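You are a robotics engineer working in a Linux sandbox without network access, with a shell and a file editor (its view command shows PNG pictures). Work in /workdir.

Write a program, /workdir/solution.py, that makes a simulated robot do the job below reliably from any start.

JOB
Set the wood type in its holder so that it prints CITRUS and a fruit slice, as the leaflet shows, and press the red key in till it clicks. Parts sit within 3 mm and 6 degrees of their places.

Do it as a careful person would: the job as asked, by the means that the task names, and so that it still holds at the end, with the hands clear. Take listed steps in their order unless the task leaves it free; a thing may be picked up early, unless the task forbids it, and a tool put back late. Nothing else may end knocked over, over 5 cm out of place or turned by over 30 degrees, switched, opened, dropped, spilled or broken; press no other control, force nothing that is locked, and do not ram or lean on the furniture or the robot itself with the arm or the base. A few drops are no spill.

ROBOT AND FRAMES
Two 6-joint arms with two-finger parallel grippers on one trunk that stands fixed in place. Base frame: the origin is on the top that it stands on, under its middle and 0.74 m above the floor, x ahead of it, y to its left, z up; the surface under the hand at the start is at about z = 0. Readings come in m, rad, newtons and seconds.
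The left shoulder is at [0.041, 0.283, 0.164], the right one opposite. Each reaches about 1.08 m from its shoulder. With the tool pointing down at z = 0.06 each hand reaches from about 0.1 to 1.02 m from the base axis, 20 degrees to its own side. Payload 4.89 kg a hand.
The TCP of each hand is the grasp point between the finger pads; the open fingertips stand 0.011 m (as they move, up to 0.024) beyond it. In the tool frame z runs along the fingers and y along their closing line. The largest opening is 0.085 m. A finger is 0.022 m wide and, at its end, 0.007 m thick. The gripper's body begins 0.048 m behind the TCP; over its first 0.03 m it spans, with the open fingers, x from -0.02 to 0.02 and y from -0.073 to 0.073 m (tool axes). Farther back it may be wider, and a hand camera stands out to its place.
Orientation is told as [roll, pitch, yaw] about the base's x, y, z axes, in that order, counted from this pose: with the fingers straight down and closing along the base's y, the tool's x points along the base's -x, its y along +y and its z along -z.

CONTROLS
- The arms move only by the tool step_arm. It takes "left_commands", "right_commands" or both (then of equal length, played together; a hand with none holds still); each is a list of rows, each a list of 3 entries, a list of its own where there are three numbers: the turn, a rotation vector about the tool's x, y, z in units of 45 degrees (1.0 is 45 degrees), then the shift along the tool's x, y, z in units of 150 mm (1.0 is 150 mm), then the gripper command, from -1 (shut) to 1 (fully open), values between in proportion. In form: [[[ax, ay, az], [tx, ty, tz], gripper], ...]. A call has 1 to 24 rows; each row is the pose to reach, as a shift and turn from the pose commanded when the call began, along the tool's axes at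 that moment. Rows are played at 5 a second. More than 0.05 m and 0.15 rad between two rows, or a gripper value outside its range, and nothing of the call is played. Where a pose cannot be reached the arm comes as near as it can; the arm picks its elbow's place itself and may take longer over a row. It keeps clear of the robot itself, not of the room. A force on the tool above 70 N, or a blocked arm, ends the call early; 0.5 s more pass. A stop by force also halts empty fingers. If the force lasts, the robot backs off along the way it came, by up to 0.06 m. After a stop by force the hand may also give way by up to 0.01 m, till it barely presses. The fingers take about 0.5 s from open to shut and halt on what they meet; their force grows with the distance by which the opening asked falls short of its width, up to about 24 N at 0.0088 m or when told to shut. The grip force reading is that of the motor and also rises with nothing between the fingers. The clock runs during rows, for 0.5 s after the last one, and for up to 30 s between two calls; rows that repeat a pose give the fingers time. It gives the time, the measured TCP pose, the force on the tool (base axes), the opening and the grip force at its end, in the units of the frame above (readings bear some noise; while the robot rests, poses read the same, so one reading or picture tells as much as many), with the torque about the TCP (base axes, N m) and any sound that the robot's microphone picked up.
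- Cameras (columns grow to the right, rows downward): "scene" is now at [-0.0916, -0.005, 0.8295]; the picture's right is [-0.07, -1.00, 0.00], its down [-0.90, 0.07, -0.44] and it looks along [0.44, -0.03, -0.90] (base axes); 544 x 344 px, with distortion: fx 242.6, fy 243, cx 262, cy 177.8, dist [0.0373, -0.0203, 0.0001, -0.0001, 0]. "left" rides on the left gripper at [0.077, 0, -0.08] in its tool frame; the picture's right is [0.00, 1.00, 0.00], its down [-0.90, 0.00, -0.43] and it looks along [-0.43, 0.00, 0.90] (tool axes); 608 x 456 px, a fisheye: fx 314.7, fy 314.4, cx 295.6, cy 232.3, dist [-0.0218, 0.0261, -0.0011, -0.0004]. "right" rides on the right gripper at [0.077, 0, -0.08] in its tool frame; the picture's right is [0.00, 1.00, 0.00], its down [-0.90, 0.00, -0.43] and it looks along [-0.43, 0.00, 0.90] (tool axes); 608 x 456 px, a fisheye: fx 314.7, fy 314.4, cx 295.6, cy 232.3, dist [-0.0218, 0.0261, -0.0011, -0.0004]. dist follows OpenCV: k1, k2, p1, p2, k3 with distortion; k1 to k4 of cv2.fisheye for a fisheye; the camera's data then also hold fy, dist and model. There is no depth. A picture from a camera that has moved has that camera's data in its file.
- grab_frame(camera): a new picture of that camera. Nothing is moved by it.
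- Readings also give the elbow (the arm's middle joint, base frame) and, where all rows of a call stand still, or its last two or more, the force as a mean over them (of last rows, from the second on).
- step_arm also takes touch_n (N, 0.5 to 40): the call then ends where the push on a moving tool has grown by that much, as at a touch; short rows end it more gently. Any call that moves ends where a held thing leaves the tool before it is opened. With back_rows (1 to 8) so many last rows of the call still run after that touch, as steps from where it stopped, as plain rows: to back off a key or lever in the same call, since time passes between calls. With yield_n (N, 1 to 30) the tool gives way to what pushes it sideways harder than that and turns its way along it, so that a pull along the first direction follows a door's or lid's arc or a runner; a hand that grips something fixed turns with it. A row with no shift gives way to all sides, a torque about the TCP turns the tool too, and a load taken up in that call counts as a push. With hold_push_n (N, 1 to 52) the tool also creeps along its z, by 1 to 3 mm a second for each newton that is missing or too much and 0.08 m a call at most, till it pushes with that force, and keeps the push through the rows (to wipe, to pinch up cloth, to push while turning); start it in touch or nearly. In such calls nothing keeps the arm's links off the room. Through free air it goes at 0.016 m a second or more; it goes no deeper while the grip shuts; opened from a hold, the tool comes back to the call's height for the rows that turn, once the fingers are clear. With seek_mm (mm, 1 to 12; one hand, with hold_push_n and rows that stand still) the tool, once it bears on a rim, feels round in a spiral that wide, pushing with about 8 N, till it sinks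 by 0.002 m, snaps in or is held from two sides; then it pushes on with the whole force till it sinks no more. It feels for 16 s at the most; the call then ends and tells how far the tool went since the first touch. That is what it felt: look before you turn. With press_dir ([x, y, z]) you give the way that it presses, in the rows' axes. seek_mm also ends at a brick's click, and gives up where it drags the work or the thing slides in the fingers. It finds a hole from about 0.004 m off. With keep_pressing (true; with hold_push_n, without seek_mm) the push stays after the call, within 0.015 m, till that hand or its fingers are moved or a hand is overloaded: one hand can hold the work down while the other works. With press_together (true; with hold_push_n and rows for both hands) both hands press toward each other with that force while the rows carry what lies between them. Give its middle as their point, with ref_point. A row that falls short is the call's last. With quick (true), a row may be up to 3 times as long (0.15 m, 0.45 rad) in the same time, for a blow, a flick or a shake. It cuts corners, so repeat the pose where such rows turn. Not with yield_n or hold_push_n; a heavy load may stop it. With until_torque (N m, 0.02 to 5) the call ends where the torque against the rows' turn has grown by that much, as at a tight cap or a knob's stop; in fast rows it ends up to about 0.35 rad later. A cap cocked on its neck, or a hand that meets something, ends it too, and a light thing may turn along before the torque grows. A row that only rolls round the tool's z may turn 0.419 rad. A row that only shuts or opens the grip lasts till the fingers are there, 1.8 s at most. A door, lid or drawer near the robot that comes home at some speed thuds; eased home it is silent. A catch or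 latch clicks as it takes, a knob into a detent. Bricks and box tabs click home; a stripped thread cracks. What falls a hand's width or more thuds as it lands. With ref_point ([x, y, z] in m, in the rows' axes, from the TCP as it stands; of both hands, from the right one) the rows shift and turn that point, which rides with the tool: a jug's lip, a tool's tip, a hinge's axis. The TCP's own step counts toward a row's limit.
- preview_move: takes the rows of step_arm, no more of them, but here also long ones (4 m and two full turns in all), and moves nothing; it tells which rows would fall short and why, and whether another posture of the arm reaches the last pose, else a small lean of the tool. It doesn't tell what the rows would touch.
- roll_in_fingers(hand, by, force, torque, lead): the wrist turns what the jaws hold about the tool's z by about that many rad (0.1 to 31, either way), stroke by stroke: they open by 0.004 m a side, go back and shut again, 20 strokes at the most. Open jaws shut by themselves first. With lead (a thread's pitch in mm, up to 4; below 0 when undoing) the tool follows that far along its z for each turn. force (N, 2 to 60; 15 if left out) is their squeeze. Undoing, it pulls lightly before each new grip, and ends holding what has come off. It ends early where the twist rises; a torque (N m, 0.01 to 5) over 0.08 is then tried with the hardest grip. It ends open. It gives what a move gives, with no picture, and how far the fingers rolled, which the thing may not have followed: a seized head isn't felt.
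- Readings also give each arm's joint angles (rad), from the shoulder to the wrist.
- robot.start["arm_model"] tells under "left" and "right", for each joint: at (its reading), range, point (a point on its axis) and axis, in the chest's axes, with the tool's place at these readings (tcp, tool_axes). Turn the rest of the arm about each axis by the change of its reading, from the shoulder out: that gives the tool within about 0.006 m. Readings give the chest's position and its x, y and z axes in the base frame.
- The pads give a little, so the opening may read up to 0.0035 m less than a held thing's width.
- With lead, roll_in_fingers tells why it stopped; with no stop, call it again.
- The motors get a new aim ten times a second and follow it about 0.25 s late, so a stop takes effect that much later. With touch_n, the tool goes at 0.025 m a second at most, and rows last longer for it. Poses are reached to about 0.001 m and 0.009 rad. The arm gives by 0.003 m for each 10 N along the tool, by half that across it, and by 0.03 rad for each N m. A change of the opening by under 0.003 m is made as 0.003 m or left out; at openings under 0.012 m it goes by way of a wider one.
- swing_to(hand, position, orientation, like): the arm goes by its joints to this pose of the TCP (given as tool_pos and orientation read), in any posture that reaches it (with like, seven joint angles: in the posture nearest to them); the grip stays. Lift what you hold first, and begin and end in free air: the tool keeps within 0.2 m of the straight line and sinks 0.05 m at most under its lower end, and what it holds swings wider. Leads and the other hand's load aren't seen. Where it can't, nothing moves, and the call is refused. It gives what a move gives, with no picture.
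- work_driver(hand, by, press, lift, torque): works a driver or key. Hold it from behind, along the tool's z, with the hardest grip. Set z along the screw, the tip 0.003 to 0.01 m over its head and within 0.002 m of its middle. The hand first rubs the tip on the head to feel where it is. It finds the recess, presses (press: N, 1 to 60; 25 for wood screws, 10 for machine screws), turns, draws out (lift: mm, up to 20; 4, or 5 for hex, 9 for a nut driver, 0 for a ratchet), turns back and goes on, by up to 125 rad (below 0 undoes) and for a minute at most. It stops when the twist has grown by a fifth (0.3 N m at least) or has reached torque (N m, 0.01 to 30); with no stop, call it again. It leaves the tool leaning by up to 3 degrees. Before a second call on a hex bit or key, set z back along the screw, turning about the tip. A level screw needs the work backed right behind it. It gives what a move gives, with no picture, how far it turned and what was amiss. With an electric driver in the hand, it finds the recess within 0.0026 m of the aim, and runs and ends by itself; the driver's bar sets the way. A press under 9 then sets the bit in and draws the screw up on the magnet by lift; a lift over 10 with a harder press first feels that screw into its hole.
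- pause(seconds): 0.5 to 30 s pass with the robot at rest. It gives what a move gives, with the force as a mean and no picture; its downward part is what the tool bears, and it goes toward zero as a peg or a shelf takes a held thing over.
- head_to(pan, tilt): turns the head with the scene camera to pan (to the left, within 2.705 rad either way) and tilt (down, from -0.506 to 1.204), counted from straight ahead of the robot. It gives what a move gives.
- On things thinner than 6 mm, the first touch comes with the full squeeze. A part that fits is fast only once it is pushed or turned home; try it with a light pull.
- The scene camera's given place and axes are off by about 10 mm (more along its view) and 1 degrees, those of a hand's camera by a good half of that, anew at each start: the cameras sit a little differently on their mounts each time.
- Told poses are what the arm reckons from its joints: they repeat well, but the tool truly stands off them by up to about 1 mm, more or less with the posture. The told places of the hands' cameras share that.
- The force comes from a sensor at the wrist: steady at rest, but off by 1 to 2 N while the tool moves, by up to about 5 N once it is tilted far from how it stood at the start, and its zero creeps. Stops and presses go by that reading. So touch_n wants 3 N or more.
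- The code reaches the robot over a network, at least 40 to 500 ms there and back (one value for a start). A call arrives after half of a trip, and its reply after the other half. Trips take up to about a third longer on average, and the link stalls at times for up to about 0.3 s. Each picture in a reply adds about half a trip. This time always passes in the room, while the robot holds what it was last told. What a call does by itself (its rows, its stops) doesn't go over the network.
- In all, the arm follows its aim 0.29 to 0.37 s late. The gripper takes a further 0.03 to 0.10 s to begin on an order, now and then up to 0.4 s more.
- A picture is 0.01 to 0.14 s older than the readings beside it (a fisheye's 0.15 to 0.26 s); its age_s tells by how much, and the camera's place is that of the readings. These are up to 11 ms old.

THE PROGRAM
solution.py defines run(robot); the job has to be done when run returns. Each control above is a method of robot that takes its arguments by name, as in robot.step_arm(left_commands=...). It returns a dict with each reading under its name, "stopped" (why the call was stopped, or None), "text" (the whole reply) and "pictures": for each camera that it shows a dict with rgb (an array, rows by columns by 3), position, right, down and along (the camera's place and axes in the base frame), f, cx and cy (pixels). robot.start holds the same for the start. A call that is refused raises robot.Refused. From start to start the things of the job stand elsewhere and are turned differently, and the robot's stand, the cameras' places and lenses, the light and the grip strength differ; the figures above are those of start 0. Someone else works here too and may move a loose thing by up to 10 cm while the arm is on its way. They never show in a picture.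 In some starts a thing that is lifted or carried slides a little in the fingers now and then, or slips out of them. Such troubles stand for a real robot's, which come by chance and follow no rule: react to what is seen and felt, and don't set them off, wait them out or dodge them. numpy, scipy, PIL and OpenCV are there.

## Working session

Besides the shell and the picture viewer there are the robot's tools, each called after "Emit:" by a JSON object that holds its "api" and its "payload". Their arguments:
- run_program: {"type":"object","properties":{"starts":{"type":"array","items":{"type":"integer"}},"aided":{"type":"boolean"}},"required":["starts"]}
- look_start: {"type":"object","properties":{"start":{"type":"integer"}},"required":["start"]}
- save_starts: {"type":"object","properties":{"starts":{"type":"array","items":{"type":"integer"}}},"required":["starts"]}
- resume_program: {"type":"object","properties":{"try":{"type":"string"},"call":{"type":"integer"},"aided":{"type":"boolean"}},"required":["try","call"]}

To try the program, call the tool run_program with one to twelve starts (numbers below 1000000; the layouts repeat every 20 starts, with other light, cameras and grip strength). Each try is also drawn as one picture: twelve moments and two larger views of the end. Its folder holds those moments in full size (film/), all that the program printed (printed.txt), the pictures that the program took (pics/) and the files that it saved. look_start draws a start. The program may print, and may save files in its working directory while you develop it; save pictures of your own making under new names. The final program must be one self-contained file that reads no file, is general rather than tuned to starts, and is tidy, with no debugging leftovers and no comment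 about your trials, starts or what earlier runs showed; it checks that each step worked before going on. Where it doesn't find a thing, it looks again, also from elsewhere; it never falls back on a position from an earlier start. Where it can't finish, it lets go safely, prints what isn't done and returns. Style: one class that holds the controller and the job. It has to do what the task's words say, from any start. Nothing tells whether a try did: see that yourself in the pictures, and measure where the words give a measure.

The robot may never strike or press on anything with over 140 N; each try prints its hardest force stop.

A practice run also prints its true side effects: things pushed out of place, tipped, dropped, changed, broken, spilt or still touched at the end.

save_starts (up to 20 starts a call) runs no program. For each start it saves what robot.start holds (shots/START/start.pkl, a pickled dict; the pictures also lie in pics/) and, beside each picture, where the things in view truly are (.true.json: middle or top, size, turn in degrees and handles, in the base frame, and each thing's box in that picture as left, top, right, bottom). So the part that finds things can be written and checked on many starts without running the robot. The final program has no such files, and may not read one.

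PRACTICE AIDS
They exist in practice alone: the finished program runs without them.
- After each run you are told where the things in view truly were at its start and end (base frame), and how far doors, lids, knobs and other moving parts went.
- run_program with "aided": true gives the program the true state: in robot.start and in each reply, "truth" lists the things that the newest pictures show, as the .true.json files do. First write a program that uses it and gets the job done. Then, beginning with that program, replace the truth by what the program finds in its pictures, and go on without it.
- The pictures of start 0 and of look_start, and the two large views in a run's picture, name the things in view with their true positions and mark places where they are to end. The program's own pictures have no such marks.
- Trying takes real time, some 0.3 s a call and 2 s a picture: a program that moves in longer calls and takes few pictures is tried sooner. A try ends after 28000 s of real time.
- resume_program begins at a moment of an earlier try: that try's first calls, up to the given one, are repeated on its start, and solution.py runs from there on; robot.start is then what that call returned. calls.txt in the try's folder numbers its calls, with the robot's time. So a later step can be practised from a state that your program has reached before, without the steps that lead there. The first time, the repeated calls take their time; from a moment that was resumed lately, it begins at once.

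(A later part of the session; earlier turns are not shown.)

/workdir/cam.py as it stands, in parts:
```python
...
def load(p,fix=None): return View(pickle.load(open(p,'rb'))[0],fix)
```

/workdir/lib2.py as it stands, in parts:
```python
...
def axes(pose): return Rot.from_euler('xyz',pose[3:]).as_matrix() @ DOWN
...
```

View /workdir/v/a.png

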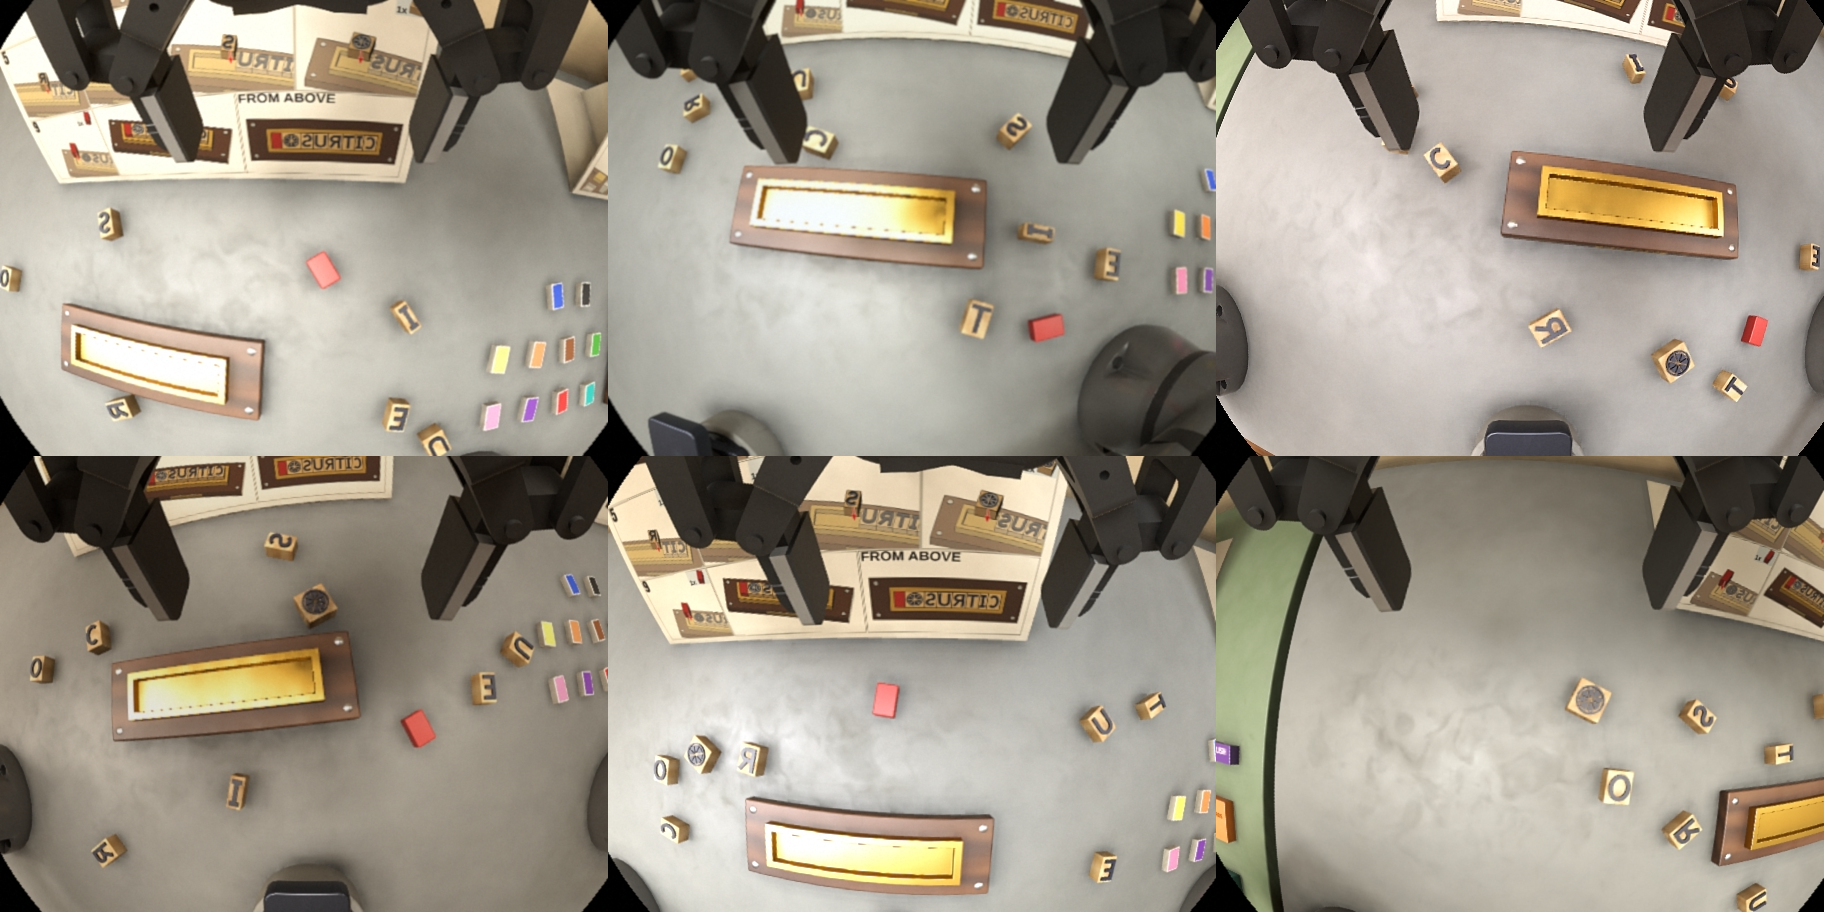

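```bash
cd /workdir; cat > vis.py <<'EOF'
"""Sets wood type in its holder so that it prints CITRUS and a fruit slice, and locks it with the key."""
import itertools
from types import SimpleNamespace as Record

import cv2
import numpy as np
from scipy import ndimage
from scipy.spatial.transform import Rotation

MM = 0.001
UP = np.array([0.0, 0.0, 1.0])

# A part's axes: x along the row, y toward the head of its letter, z toward its face.
WIDTH = {'C': 21, 'I': 13, 'T': 20, 'R': 22, 'U': 23, 'S': 19, 'slice': 30, 'key': 16, 'O': 24, 'E': 18}
ROW = ['C', 'I', 'T', 'R', 'U', 'S', 'slice', 'key']
FOLD = {'I': 2, 'S': 2, 'O': 2, 'key': 2, 'slice': 4}
RELIEF = 3 * MM

# The holder: half length, half width and height of each outline. Its x points to the robot's right.
PLINTH = np.array([120.5, 40.0, 17.0]) * MM
RIM = np.array([90.3, 22.1, 30.7]) * MM
MOUTH = np.array([83.6, 15.5, 30.7]) * MM
BED = 20.8 * MM


def turn(vector):
    return Rotation.from_rotvec(vector).as_matrix()


def wrap(angle):
    return (angle + np.pi) % (2 * np.pi) - np.pi


def unit(v):
    return v / (np.linalg.norm(v, axis=-1, keepdims=True) + 1e-12)


def heading(v):
    return np.arctan2(v[1], v[0])


def blur(image, sigma):
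    return cv2.GaussianBlur(image, (0, 0), sigma)


# ---------------------------------------------------------------- shapes

def arc(x, y, rx, ry, start, end):
    t = np.radians(np.linspace(start, end, 40))
    return np.c_[x + rx * np.cos(t), y + ry * np.sin(t)]


STROKES = {
    'C': [arc(0, 0, 6.6, 10, -130, 130)],
    'I': [[(0, -10), (0, 10)], [(-4.7, 10), (4.7, 10)], [(-4.7, -10), (4.7, -10)]],
    'T': [[(0, -12), (0, 10)], [(-8.2, 10), (8.2, 10)]],
    'R': [[(6.6, -12), (6.6, 12)], np.r_[[(6.6, 10)], arc(-1, 5, 5.2, 5, 90, 270), [(6.6, 0)]],
          [(-0.5, 0), (-6.8, -11)]],
    'U': [np.r_[[(-7, 12)], arc(0, -3, 7, 7, 180, 360), [(7, 12)]]],
    'S': [np.r_[arc(0, 5, 5.6, 5, 155, -90), arc(0, -5, 5.6, 5, 90, 335)[1:]]],
    'O': [arc(0, 0, 8, 10, 0, 200), arc(0, 0, 8, 10, 180, 380)],
    'E': [[(4.8, -12), (4.8, 12)], [(-6.8, 10), (6, 10)], [(-5, 0), (6, 0)], [(-6.8, -10), (6, -10)]],
}


def draw_face(name):
    """The raised, mirrored sign of a block, at ten pixels to the millimetre."""
    face = np.zeros((401, 401), np.uint8)
    if name == 'slice':
        cv2.circle(face, (200, 200), 125, 1, -1)
    for line in STROKES.get(name, []):
        line = np.array(line, float)
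        side = 2 * unit(np.gradient(line, axis=0))[:, ::-1] * [1, -1]
        cv2.fillPoly(face, [np.round(np.r_[line + side, (line - side)[::-1]] * 10 + 200).astype(np.int32)], 1)
    return face


def make_shape(name):
    """A part's box, and the outline of its sign as polygons and as points with normals."""
    half = np.array([WIDTH[name], 30, 20]) * MM / 2
    face = draw_face(name)
    loops, points, normals = [], [np.zeros((0, 2))], [np.zeros((0, 2))]
    for loop in cv2.findContours(face, cv2.RETR_LIST, cv2.CHAIN_APPROX_NONE)[0]:
        loops.append((cv2.approxPolyDP(loop, 2, True)[:, 0] - 200) * 0.1 * MM)
        loop = (loop[:, 0] - 200) * 0.1 * MM
        ahead, behind = unit(np.roll(loop, -10, 0) - loop), unit(loop - np.roll(loop, 10, 0))
        keep = ((ahead * behind).sum(1) > 0.88) & (np.arange(len(loop)) % 10 == 0)
        points.append(loop[keep])
        normals.append(unit(ahead + behind)[keep, ::-1] * [-1, 1])
    corners = np.array(list(itertools.product((-1, 1), repeat=3))) * half
    return Record(half=half, corners=corners, face=face, loops=loops,
                  points=np.concatenate(points), normals=np.concatenate(normals))


SHAPES = {name: make_shape(name) for name in WIDTH}


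def on_sign(shape, points):
    cell = np.clip(np.round(points[..., :2] / (0.1 * MM)).astype(int) + 200, 0, 400)
    return shape.face[cell[..., 1], cell[..., 0]] > 0


def body(name, R, p):
    return Record(name=name, R=np.array(R, float), p=np.array(p, float))


def corners_of(part):
    return SHAPES[part.name].corners @ part.R.T + part.p


def rest_height(name, R):
    """The height of a part's middle over a level surface that it lies on."""
    relief = RELIEF if name != 'key' and R[2, 2] < -0.9 else 0
    return np.abs(R[2]) @ SHAPES[name].half + relief


# ---------------------------------------------------------------- pictures

def make_shot(picture, mount):
    """A hand camera's picture with its geometry, and with colours taken against the table's grey."""
    rgb = picture['rgb'].astype(np.float32)
    pixels = rgb[::4, ::4].reshape(-1, 3)
    pixels = pixels[(pixels.min(1) > 70) & (pixels.max(1) < 240)]
    tint = np.log(pixels[:, ::2] / pixels[:, 1:2])
    mode = np.zeros(2)
    for reach in (0.2, 0.1, 0.05, 0.05):
        near = np.abs(tint - mode).max(1) < reach
        mode = np.median(tint[near], axis=0) if near.any() else mode
    level = np.median(pixels[near, 1]) if near.any() else 150.0
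    red, green, blue = cv2.split(rgb / (level * np.exp([mode[0], 0, mode[1]])).astype(np.float32))
    glare = np.clip((rgb[..., 0] - 240) / 12, 0, 1)
    warm = np.maximum(red - blue, 0.35 * glare)
    u, _, vt = np.linalg.svd(np.array([picture['right'], picture['down'], picture['along']], float).T)
    shot = Record(told=(u @ vt, np.array(picture['position'], float)), dist=np.array(picture['dist'], float),
                  f=np.array([picture['f'], picture['fy']]), c=np.array([picture['cx'], picture['cy']]),
                  size=np.array(rgb.shape[1::-1]), rgb=rgb, level=level,
                  light=blur((red + green) / 2, 0.6), warm=blur(warm, 0.6), red=blur(red - green, 0.6),
                  blue=blur(blue, 0.6), glare=glare)
    set_mount(shot, mount)
    return shot


def set_mount(shot, mount):
    """Corrects the camera's told pose by a shift and a turn in its own axes."""
    R, p = shot.told
    shot.R, shot.p = R @ turn(mount[3:]), p + R @ mount[:3]


def project(shot, points):
    q = (points - shot.p) @ shot.R
    r = np.hypot(q[..., 0], q[..., 1]) + 1e-12
    t = np.minimum(np.arctan2(r, q[..., 2]), 1.5)
    stretch = t * np.polyval(np.r_[shot.dist[::-1], 1], t * t) / r
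    return q[..., :2] * stretch[..., None] * shot.f + shot.c


def in_frame(shot, pixels, margin=4):
    inside = (pixels > margin).all(-1) & (pixels < shot.size - 1 - margin).all(-1)
    return inside & (np.linalg.norm((pixels - shot.c) / shot.f, axis=-1) < 1.0)


def sample(image, pixels, how=cv2.INTER_LINEAR):
    pixels = pixels.astype(np.float32)
    return cv2.remap(image, pixels[..., 0], pixels[..., 1], how)


def crosses_box(start, ends, R, p, half):
    """Whether the lines from start to ends pass through a box."""
    a, d = (start - p) @ R, (ends - start) @ R
    d = np.where(np.abs(d) < 1e-9, 1e-9, d)
    near, far = (-half - a) / d, (half - a) / d
    enter, leave = np.minimum(near, far).max(-1), np.maximum(near, far).min(-1)
    return (enter < leave) & (enter < 1) & (leave > 0)


# ---------------------------------------------------------------- recognising parts

def portrait(shot, centre, reach):
    """The pixels of a square patch, a millimetre to the cell, that faces the camera at centre."""
    along = unit(centre - shot.p)
    right = unit(np.cross(shot.R[:, 1], along))
    frame = np.c_[right, np.cross(along, right), along]
    steps = (np.arange(2 * reach) + 0.5 - reach) * MM
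    points = centre + steps[None, :, None] * frame[:, 0] + steps[:, None, None] * frame[:, 1]
    return frame, points, project(shot, points)


def render(part, eye, frame, centre, reach):
    """A part as portrait shows it: 1 for bare wood or the key's red, 0 for the sign and the background."""
    shape = SHAPES[part.name]
    A, b = part.R.T @ frame, (part.p - eye) @ frame
    scale = 3 * np.linalg.norm(centre - eye) / MM

    def flat(points):
        q = points @ A + b
        return np.round((q[:, :2] / q[:, 2:] * scale + 3 * reach - 0.5) * 8).astype(np.int32)

    canvas = np.zeros((6 * reach, 6 * reach), np.uint8)
    cv2.fillConvexPoly(canvas, cv2.convexHull(flat(shape.corners)), 255, shift=3)
    if shape.loops and (eye - part.p) @ part.R[:, 2] > shape.half[2]:
        for z in shape.half[2] + np.array([0, 0.5, 1]) * RELIEF:
            cv2.fillPoly(canvas, [flat(np.c_[loop, np.full(len(loop), z)]) for loop in shape.loops], 0, shift=3)
    return cv2.resize(canvas, (2 * reach, 2 * reach), interpolation=cv2.INTER_AREA).astype(np.float32) / 255


def likeness(shot, name, centre, poses, slack):
    """For each pose, how well it matches the picture near centre, and the shift that it needs."""
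    reach = 24
    frame, points, pixels = portrait(shot, centre, reach + slack)
    patch = np.clip(sample(shot.red if name == 'key' else shot.warm, pixels), -0.1, 0.55)
    smear = max(0.8, np.linalg.norm(centre - shot.p) / shot.f[0] / MM)
    models = np.array([blur(render(pose, shot.p, frame, centre, reach), smear).ravel() for pose in poses])
    windows = np.lib.stride_tricks.sliding_window_view(patch, (2 * reach, 2 * reach)).reshape(-1, models.shape[1])
    scores = unit(models - models.mean(1, keepdims=True)) @ unit(windows - windows.mean(1, keepdims=True)).T
    row, column = np.divmod(scores.argmax(1), 2 * slack + 1)
    return scores.max(1), np.c_[column - slack, row - slack] * MM @ frame[:, :2].T
EOF
cat > t1.py <<'EOF'
from vis import *
import pickle
ims=[]
for s,n in ((15,'right0'),(8,'right4'),(9,'left4'),(13,'right2')):
    sh=make_shot(pickle.load(open('runs/008_start%d/s_%s.pkl'%(s,n),'rb'))[0],np.zeros(6))
    ims.append(np.hstack([np.clip(sh.warm*300+60,0,255),np.clip(sh.warm/(sh.light+0.25)*400+60,0,255),np.clip(sh.red/(sh.light+0.25)*300+60,0,255)])[:,:].astype(np.uint8))
cv2.imwrite('v/a.png',cv2.resize(np.vstack(ims),None,fx=0.75,fy=0.75,interpolation=cv2.INTER_AREA))
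for n,s in SHAPES.items():
    if len(s.points): print(n,len(s.points),on_sign(s,s.points+s.normals*0.0005).mean(),on_sign(s,s.points-s.normals*0.0005).mean())
EOF
python3 t1.py
```

```text
C 66 0.0 1.0
I 61 0.0 1.0
T 68 0.0 1.0
R 106 0.0 1.0
U 104 0.0 1.0
S 84 0.0 1.0
slice 71 0.0 1.0
O 103 0.0 1.0
E 93 0.0 1.0
```

View /workdir/v/a.png

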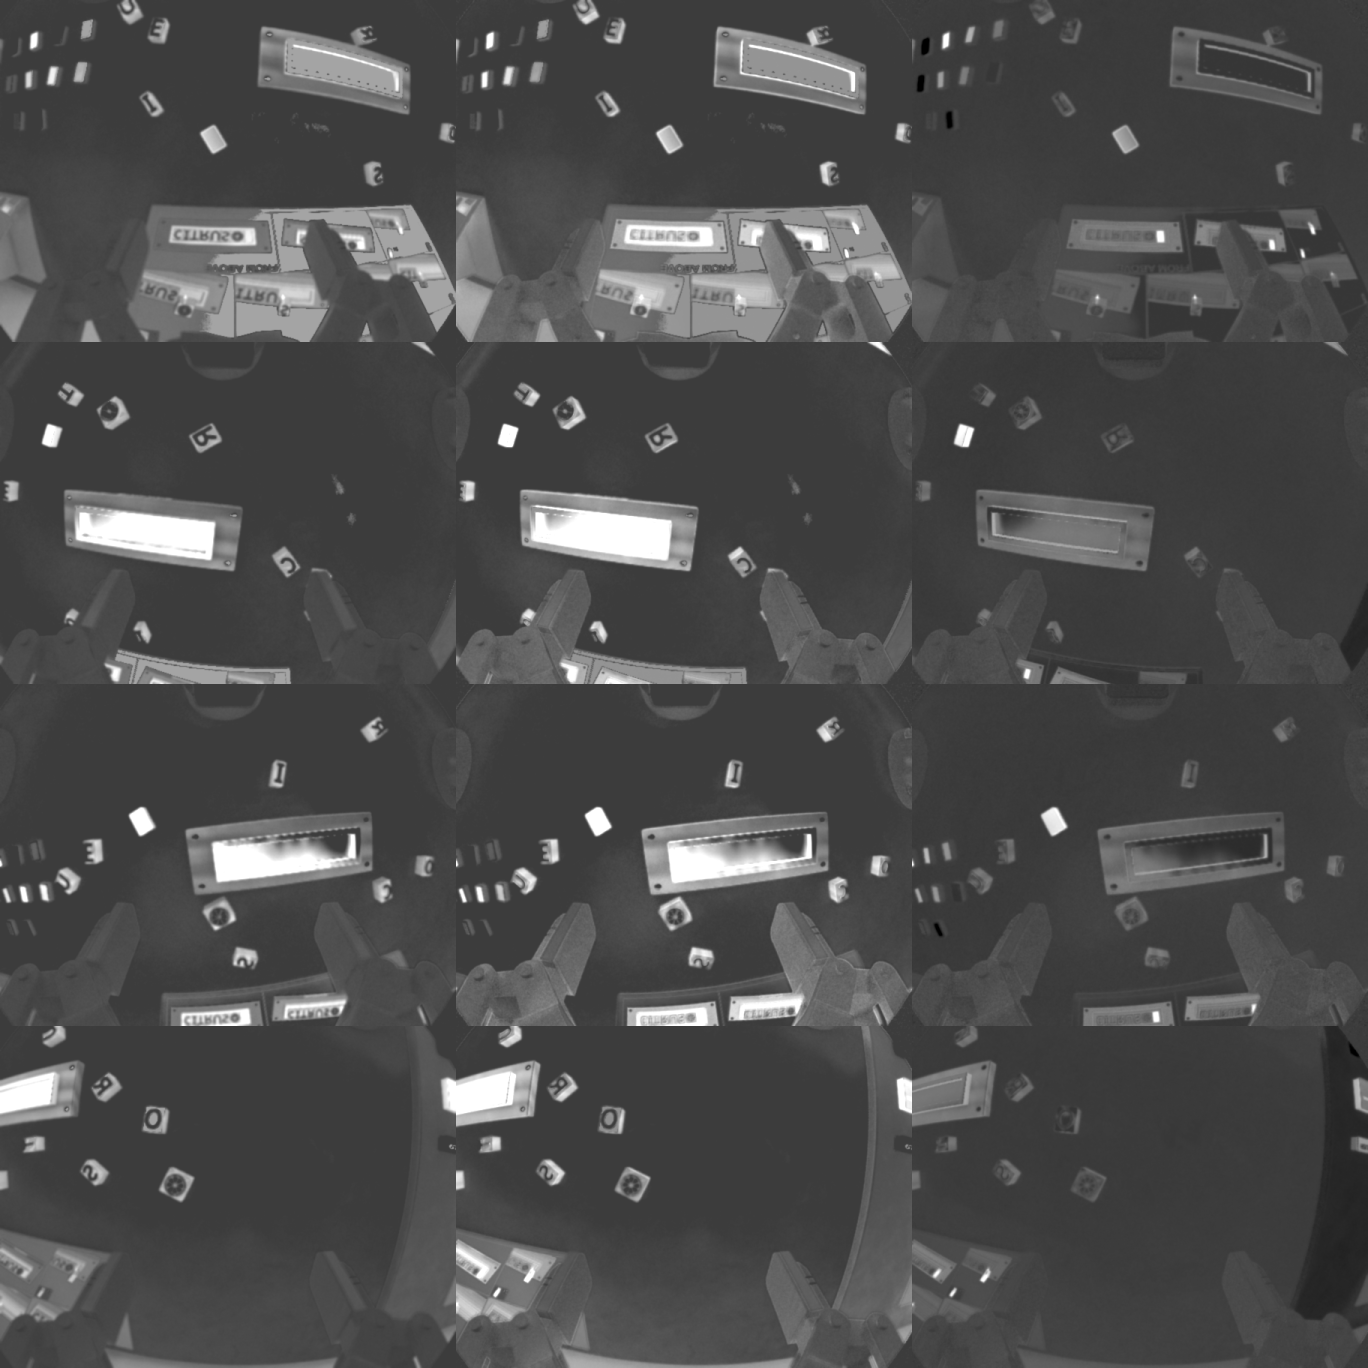

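```bash
cd /workdir; python3 - <<'EOF'
s=open('vis.py').read()
s=s.replace("warm = np.maximum(red - blue, 0.35 * glare)","warm = (red - blue) * (1 + 0.6 * glare)")
s=s.replace("size=np.array(rgb.shape[1::-1]), rgb=rgb, level=level,","size=np.array(rgb.shape[1::-1]), rgb=rgb, blinds=[],")
i=s.index('# ---------------------------------------------------------------- recognising parts')
head=s[:i]; tail=s[i:]
mid='''def in_sight(shot, points, blinds=()):
    seen = in_frame(shot, project(shot, points))
    for box in [*shot.blinds, *blinds]:
        seen &= ~crosses_box(shot.p, points, *box)
    return seen


def level_grid(low, high, step, z):
    x, y = np.meshgrid(np.arange(low[0], high[0], step), np.arange(low[1], high[1], step), indexing='ij')
    return np.stack([x, y, np.full_like(x, z)], -1)


# ---------------------------------------------------------------- fitting edges
# An edge is (channel, points, tangents, falls), in the body's axes; the channel drops toward falls.

def part_edges(part, shot):
    shape = SHAPES[part.name]
    eye, half = (shot.p - part.p) @ part.R, shape.half
    colour, radius = ('red', MM) if part.name == 'key' else ('warm', 0.5 * MM)
    edges = []
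    for k, si, sj in itertools.product(range(3), (-1, 1), (-1, 1)):
        a, b, tangent = si * np.eye(3)[(k + 1) % 3], sj * np.eye(3)[(k + 2) % 3], np.eye(3)[k]
        middle = (a + b) * half
        view = unit(eye - middle)
        points = middle - radius * (a + b) + np.arange(1.5 * MM - half[k], half[k] - MM, MM)[:, None] * tangent
        if (view @ a > 0) != (view @ b > 0):
            falls = unit(np.cross(view, tangent))
            falls *= np.sign(falls @ (a + b))
            channel, points = colour, points + radius * falls
        elif min(view @ a, view @ b) > 0.15 and abs(part.R[2] @ (a - b)) > 0.6 and part.name != 'key':
            falls = (b - a) * np.sign(part.R[2] @ (a - b))
            channel, points = 'light', points + radius * unit(a + b)
        else:
            continue
        points = points[~behind_sign(shape, eye, points, unit(falls))]
        edges.append((channel, points, np.tile(tangent, (len(points), 1)), np.tile(falls, (len(points), 1))))
    if shape.loops and unit(eye - half * UP)[2] > 0.3:
        normals = np.c_[shape.normals, np.zeros(len(shape.normals))]
        facing = normals @ eye > 0
        points = np.c_[shape.points, half[2] + np.where(facing, 0, RELIEF)]
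        beside = points + 0.8 * MM * normals
        ground = eye + (beside - eye) * ((half[2] - eye[2]) / (beside[:, 2:] - eye[2]))
        keep = (np.abs(ground[:, :2]) < half[:2]).all(1) & ~behind_sign(shape, eye, beside, 0 * UP)
        edges.append(('light', points[keep], np.cross(normals, UP)[keep], -normals[keep]))
    return edges


def behind_sign(shape, eye, points, across):
    """Whether the sight lines to points, or just beside them, meet the raised sign."""
    hit = np.zeros(len(points), bool)
    for z, side in itertools.product(shape.half[2] + np.array([0, 0.5, 1]) * RELIEF, (-0.7 * MM, 0.7 * MM)):
        aim = points + side * across
        share = (z - eye[2]) / (aim[:, 2:] - eye[2] + 1e-9)
        hit |= on_sign(shape, eye + (aim - eye) * share) & (share[:, 0] > 0) & (aim[:, 2] < shape.half[2] + RELIEF + MM)
    return hit


def holder_edges(holder, shot):
    eye = (shot.p - holder.p) @ holder.R
    edges = []
    for size, k, side in itertools.product((PLINTH, RIM, MOUTH), (0, 1), (-1, 1)):
        out, tangent = side * np.eye(3)[k], np.eye(3)[1 - k]
        points = size * (out + UP) + np.arange(4 * MM - size[1 - k], size[1 - k] - 3 * MM, 3 * MM)[:, None] * tangent
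        facing = unit(eye - points) @ out
        if size is MOUTH:
            channel, falls, keep = 'light', -out, facing < -0.1
        elif size is RIM:
            channel, falls, keep = 'light', out, (facing < 0) | (facing > 0.1)
        else:
            channel, falls = 'warm', out
            keep = (facing < 0) & ~crosses_box(eye, points, np.eye(3), np.zeros(3), RIM + 2 * MM)
        edges.append((channel, points[keep], np.tile(tangent, (keep.sum(), 1)), np.tile(falls, (keep.sum(), 1))))
    return edges


def match_edges(shot, thing, edges, reach, blinds):
    """Looks across each edge for the step in the picture. Gives points, pixels, normals and how many were sought."""
    found, sought = [np.zeros((0, 7))], 0
    steps = np.arange(-reach - 0.75, reach + 0.8, 0.25)
    for channel, points, tangents, falls in edges:
        world = points @ thing.R.T + thing.p
        seen = in_sight(shot, world, blinds)
        if not seen.any():
            continue
        points, world, tangents, falls = points[seen], world[seen], tangents[seen], falls[seen]
        pixels = project(shot, world)
        along = unit(project(shot, world + 1e-4 * tangents @ thing.R.T) - pixels)
        across = along[:, ::-1] * [1, -1]
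        across *= np.sign(((project(shot, world + 1e-4 * falls @ thing.R.T) - pixels) * across).sum(1))[:, None]
        lines = pixels[:, None] + steps[:, None] * across[:, None]
        profile = sum(sample(getattr(shot, channel), lines + s * along[:, None], cv2.INTER_CUBIC) for s in (-0.7, 0.7)) / 2
        drop = profile[:, :-4] - profile[:, 4:]
        before, peak, after = drop[:, :-2], drop[:, 1:-1], drop[:, 2:]
        merit = np.where((peak >= before) & (peak > after), peak, 0) * np.exp(-0.5 * (steps[3:-3] / reach) ** 2)
        rows, best = np.arange(len(points)), merit.argmax(1)
        before, peak, after = before[rows, best], peak[rows, best], after[rows, best]
        offset = steps[3:-3][best] + 0.125 * (before - after) / np.minimum(before - 2 * peak + after, -1e-9)
        found.append(np.c_[points, pixels + offset[:, None] * across, across][merit.max(1) > 0.03])
        sought += len(points)
    found = np.concatenate(found)
    return found[:, :3], found[:, 3:5], found[:, 5:], sought


def align(shots, place, spread, edges_of, reaches, blinds=()):
    """Finds the parameters, expected near zero within spread, for which place puts a body on its edges in the shots.

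    Gives the body, the parameters and the share of its edges that were found where they belong."""
    spread = np.array(spread, float)
    x = np.zeros(len(spread))
    for reach in reaches:
        thing = place(x)
        matches = [match_edges(shot, thing, edges_of(thing, shot), reach, blinds) for shot in shots]

        def misses(x):
            thing = place(x)
            return np.concatenate([((project(shot, points @ thing.R.T + thing.p) - pixels) * across).sum(1)
                                   for shot, (points, pixels, across, _) in zip(shots, matches)])

        for _ in range(4):
            miss = misses(x)
            slopes = np.array([(misses(x + 1e-3 * step) - miss) / 1e-3 for step in np.diag(spread)])
            weighted = slopes / (1 + (miss / (0.3 + 0.15 * reach)) ** 2)
            x = x - spread * np.linalg.solve(weighted @ slopes.T + 4 * np.eye(len(x)), weighted @ miss + 4 * x / spread)
    support = (np.abs(misses(x)) < 0.8).sum() / max(20, sum(match[3] for match in matches))
    return place(x), x, support


def nudged(thing, shift, twist):
    return body(thing.name, turn(twist) @ thing.R, thing.p + shift)


def fit_standing(shots, thing, reaches=(3, 2, 1.5), blinds=(), spread=(3 * MM, 3 * MM, 0.1)):
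    """Refines the place and heading of a thing that keeps its height."""
    edges_of = holder_edges if thing.name == 'holder' else part_edges
    thing, _, support = align(shots, lambda x: nudged(thing, [x[0], x[1], 0], x[2] * UP), spread, edges_of, reaches, blinds)
    thing.support = support
    return thing


# ---------------------------------------------------------------- the holder

def spot_holder(shot):
    """The holder, with its name plate toward the robot, if the picture shows the whole of it."""
    step, half = 3 * MM, 48
    grid = level_grid((-0.05, -0.5), (0.62, 0.5), step, 0.024)
    pixels = project(shot, grid)
    brown = np.clip(sample(np.maximum(shot.warm, shot.glare), pixels) / 0.18, 0, 1)
    brass = np.clip(sample(shot.light + shot.warm / 2, pixels) - 0.8, 0, 0.7)
    cells = level_grid((-half * step,) * 2, ((half + 0.5) * step,) * 2, step, 0)
    best = (0, None)
    for yaw in np.radians(np.arange(-177, 0, 3)):
        local = np.abs(cells @ turn(yaw * UP))[..., :2]
        outer, inner = [(local < size[:2]).all(-1).astype(np.float32) for size in (PLINTH, RIM)]
        ring = (local < PLINTH[:2] + 0.02).all(-1) - outer

        def contrast(image, plus, minus):
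            return cv2.filter2D(image, -1, plus / plus.sum() - minus / minus.sum(), borderType=cv2.BORDER_CONSTANT)

        score = contrast(brown, outer, ring) + contrast(brass, inner, outer - inner)
        if score.max() > best[0]:
            best = (score.max(), body('holder', turn(yaw * UP), grid.reshape(-1, 3)[score.argmax()] * [1, 1, 0]))
    if best[0] < 0.8:
        return None
    holder, _, support = align([shot], lambda x: nudged(best[1], x[:3], x[3] * UP), [5 * MM, 5 * MM, 8 * MM, 0.05],
                               holder_edges, (6, 4, 2, 2))
    ends = np.array(list(itertools.product((-1, 1), (-1, 1), (1,)))) * PLINTH @ holder.R.T + holder.p
    holder.support = support
    return holder if support > 0.6 and in_frame(shot, project(shot, ends)).all() else None


def calibrate(shots, holder):
    """The camera's mounting and the holder's place, from pictures of the holder taken with different turns."""
    mount = np.zeros(6)
    for count in range(1, len(shots) + 1):
        for reaches in ((9, 6, 4), (3, 2, 1.5)):
            def place(x):
                for shot in shots:
                    set_mount(shot, mount + x[3:])
                return nudged(holder, [x[0], x[1], 0], x[2] * UP)

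            holder, x, support = align(shots[:count], place, [5 * MM] * 2 + [0.03] + [5 * MM] * 3 + [0.01] * 3,
                                       holder_edges, reaches)
            mount = mount + x[3:]
    holder.support = support
    return mount, holder


def holder_boxes(holder, margin=0.0):
    return [(holder.R, holder.p, size + margin) for size in (PLINTH, RIM)]


'''
tail+='''

def seeds(shot, holder, low, high):
    """Places on the table where the picture shows a patch of wood or red of about a part's size."""
    grid = level_grid(low, high, 2 * MM, 0.014)
    pixels = project(shot, grid)
    mask = (sample(shot.warm, pixels) > 0.22) & in_sight(shot, grid, holder_boxes(holder, 1.5 * MM))
    mask = cv2.morphologyEx(mask.astype(np.uint8), cv2.MORPH_CLOSE, cv2.getStructuringElement(cv2.MORPH_ELLIPSE, (5, 5)))
    mask = ndimage.binary_fill_holes(mask).astype(np.float32)
    blob = blur(mask, 4) - blur(mask, 10)
    peaks = (blob == ndimage.maximum_filter(blob, 11)) & (blob > 0.17)
    redness = blur(sample(shot.red, pixels), 2) / (blur(sample(shot.warm, pixels), 2) + 0.05)
    return list(zip(grid[peaks], redness[peaks] > 0.75))


def resting_poses(name, centre, lying):
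    """The ways a part can stand at centre: face up, or else on each of its other sides."""
    if name == 'key':
        tips = [(0, 0, 0), (0, 1, 0)] + ([(1, 0, 0)] if lying else [])
    else:
        tips = [(0, 0, 0)] + ([(0, 1, 0), (0, -1, 0), (1, 0, 0), (-1, 0, 0), (0, 2, 0)] if lying else [])
    for tip in tips:
        R = turn(np.array(tip) * np.pi / 2)
        fold = FOLD.get(name, 1) if name == 'key' or not any(tip) else 1
        for yaw in np.radians(np.arange(0, 360 / fold, 10)):
            yield body(name, turn(yaw * UP) @ R, [centre[0], centre[1], rest_height(name, R)])


def recognise(shot, holder, centre, names, lying=False):
    """The part among names that best explains the picture near centre, with a score of up to 1."""
    poses = [pose for name in names for pose in resting_poses(name, centre, lying)]
    scores, shifts = likeness(shot, holder, centre, poses, 7)
    fits = []
    for k in np.argsort(-scores)[:12]:
        guess = poses[k]
        if len(fits) == 4 or scores[k] < max(0.45, scores.max() - 0.1):
            break
        if any(fit.name == guess.name and np.trace(fit.R.T @ guess.R) > 2.8 for fit in fits):
            continue
        ray = guess.p + shifts[k] - shot.p
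        guess.p = shot.p + ray * (guess.p[2] - shot.p[2]) / ray[2]
        fit = fit_standing([shot], guess, blinds=holder_boxes(holder))
        fit.score = likeness(shot, holder, fit.p, [fit], 0)[0][0]
        fits.append(fit)
    fits.sort(key=lambda fit: -fit.score - 0.2 * fit.support)
    return fits
'''
tail=tail.replace('''def likeness(shot, name, centre, poses, slack):''','''def likeness(shot, holder, centre, poses, slack):''')
tail=tail.replace('''    patch = np.clip(sample(shot.red if name == 'key' else shot.warm, pixels), -0.1, 0.55)
''','''    patch = np.clip(sample(shot.red if poses[0].name == 'key' else shot.warm, pixels), -0.1, 0.55)
''')
open('vis.py','w').write(head+mid+tail)
EOF
cat > truth.py <<'EOF'
import json,re,glob,numpy as np
def nm(n):
    if n=='locking key': return 'key'
    if n=='fruit slice block': return 'slice'
    m=re.match(r'letter (.) block',n); return m[1].upper() if m else None
def truth(s):
    T={}
    for c in ['scene','left','right']:
        for t in json.load(open(f'/workdir/shots/{s%20}/pics/000_{c}.true.json'))['things']:
            if nm(t['name']): T[nm(t['name'])]=(np.array(t['centre'][:2]),t['yaw'])
    if s%20==4: T['key']=(np.array([0.148,-0.302]),-174)
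    return T
EOF
cat > t2.py <<'EOF'
from vis import *
from truth import truth
import pickle,sys,time
for s in (15,4,8,9,12,13,2,17):
  for h in ('right','left'):
    t0=time.time()
    shots=[make_shot(pickle.load(open('runs/008_start%d/s_%s%d.pkl'%(s,h,k),'rb'))[0],np.zeros(6)) for k in range(6)]
    hs=[spot_holder(sh) for sh in shots]
    print(s,h,[None if x is None else (np.round(x.p*1000).astype(int).tolist(),round(np.degrees(heading(x.R[:,0]))),round(float(x.support),2)) for x in hs],round(time.time()-t0,1))
    good=[k for k in range(6) if hs[k] is not None]
    H=hs[good[0]]; H.p[2]=0
    mount,H=calibrate([shots[k] for k in good],H)
    print('   ',np.round(mount*1000,1),np.round(H.p*1000,1),round(H.support,2))
    pickle.dump((mount,H),open('runs/008_start%d/cal_%s.pkl'%(s,h),'wb'))
EOF
python3 t2.py
```

```text
15 right [([249, -73, 0], -94, 0.99), ([247, -72, -1], -94, 0.99), None, None, ([247, -74, -4], -94, 0.98), ([248, -73, -3], -94, 0.98)] 2.4
    [  0.1  -0.5  -2.3 -12.2   0.3  -7.4] [249.6 -72.9   0. ] 0.99
15 left [None, ([244, -77, -3], -93, 1.0), ([244, -77, 1], -93, 1.0), ([244, -77, 1], -93, 0.93), ([245, -77, -3], -94, 0.95), None] 2.4
    [  1.4   0.   -1.   -0.7 -10.7   1.8] [244.6 -78.3   0. ] 0.97
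4 right [([246, -127, 15], -95, 1.0), ([247, -127, 13], -95, 1.0), None, None, ([248, -127, 13], -95, 0.95), ([246, -126, 14], -95, 1.0)] 2.4
    [ 0.2 -3.5 14.3 -2.3 -4.3  6. ] [ 246.3 -126.8    0. ] 0.98
4 left [None, ([256, -122, 5], -95, 1.0), ([257, -121, 7], -95, 1.0), ([257, -121, 6], -95, 0.97), ([257, -121, 4], -95, 0.98), None] 2.4
    [ 0.6 -2.2  5.9 -5.9 -6.1 -2.1] [ 257.2 -122.2    0. ] 0.98
8 right [([236, -97, 11], -96, 1.0), ([234, -97, 8], -96, 1.0), None, None, ([235, -98, 8], -97, 1.0), ([238, -99, 1], -97, 0.78)] 2.4
    [ 1.4 -1.2  9.8  1.8 -6.  -8.1] [235.3 -98.2   0. ] 0.99
8 left [None, ([240, -101, -15], -97, 1.0), ([242, -100, -14], -97, 1.0), ([242, -102, -11], -97, 1.0), ([241, -102, -13], -97, 1.0), None] 2.4
    [  0.9   3.4 -12.1  11.9  -2.2  -9.2] [ 238.9 -101.9    0. ] 0.99
9 right [None, ([214, 80, 8], -83, 1.0), None, ([214, 79, 9], -83, 1.0), ([215, 79, 9], -83, 1.0), ([216, 80, 9], -83, 1.0)] 2.4
    [ 0.5 -1.4  8.6  2.5  0.9 -4.6] [214.2  79.9   0. ] 1.0
9 left [None, ([210, 80, 9], -83, 1.0), None, None, ([211, 80, 11], -83, 1.0), ([211, 80, 10], -83, 1.0)] 2.4
    [ 0.4 -1.2 10.3  7.7 -2.  -1.3] [209.6  80.    0. ] 1.0
12 right [None, ([227, 57, 5], -91, 1.0), ([226, 56, 2], -92, 1.0), ([227, 55, 2], -92, 1.0), ([227, 56, 5], -92, 0.98), ([227, 54, 9], -92, 1.0)] 2.4
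    [ 1.7 -0.3  4.4  2.9 -7.6 -5.8] [226.7  55.3   0. ] 1.0
12 left [([226, 52, -2], -92, 0.99), ([227, 52, 0], -92, 1.0), None, ([227, 43, 6], -92, 0.95), ([227, 51, -1], -92, 0.98), ([227, 50, -4], -92, 1.0)] 2.4
    [ 1.  -1.3 -1.2 -6.2 -4.4 -7.2] [227.3  50.8   0. ] 0.99
13 right [None, ([223, -93, 10], -94, 1.0), None, None, ([223, -92, 11], -94, 1.0), None] 2.3
    [ 0.4 -1.6 11.2  4.7 -4.6  1.6] [222.4 -93.    0. ] 1.0
13 left [None, ([221, -96, 2], -94, 1.0), ([221, -95, 4], -94, 1.0), ([221, -94, 2], -94, 1.0), ([222, -95, -1], -94, 1.0), None] 2.4
    [ 0.  -1.9  1.8 -8.9 -3.   0.5] [222.4 -95.6   0. ] 0.96
2 right [None, ([242, 49, -10], -87, 1.0), ([244, 49, -9], -87, 1.0), ([243, 50, -10], -87, 1.0), ([242, 50, -11], -87, 1.0), ([241, 32, -9], -87, 0.83)] 2.4
    [ -0.6   1.3 -10.   -1.8   1.3   7.7] [242.3  49.9   0. ] 1.0
2 left [([234, 48, -3], -88, 1.0), ([234, 48, -3], -88, 1.0), None, ([234, 35, 0], -88, 0.79), ([234, 48, -2], -88, 0.96), ([234, 48, -2], -88, 1.0)] 2.4
    [ 0.1  1.  -2.2  4.6 -0.8 -1. ] [233.4  47.9   0. ] 0.99
17 right [None, None, ([280, 9, -8], -86, 1.0), ([279, 9, -6], -86, 0.83), ([280, 9, -10], -86, 0.9), ([278, 4, -7], -86, 0.87)] 2.5
    [-0.7  3.5 -9.3  9.8  5.6  2.3] [278.6   9.6   0. ] 0.9
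17 left [([281, 8, -8], -86, 0.99), None, ([284, -11, -1], -86, 0.68), ([278, 1, -13], -86, 0.81), ([280, 6, -16], -86, 0.9), ([280, 7, -12], -86, 0.93)] 2.4
    [ -0.4   0.9 -13.8 -16.3   8.7   3.2] [283.1   8.3   0. ] 0.94
```

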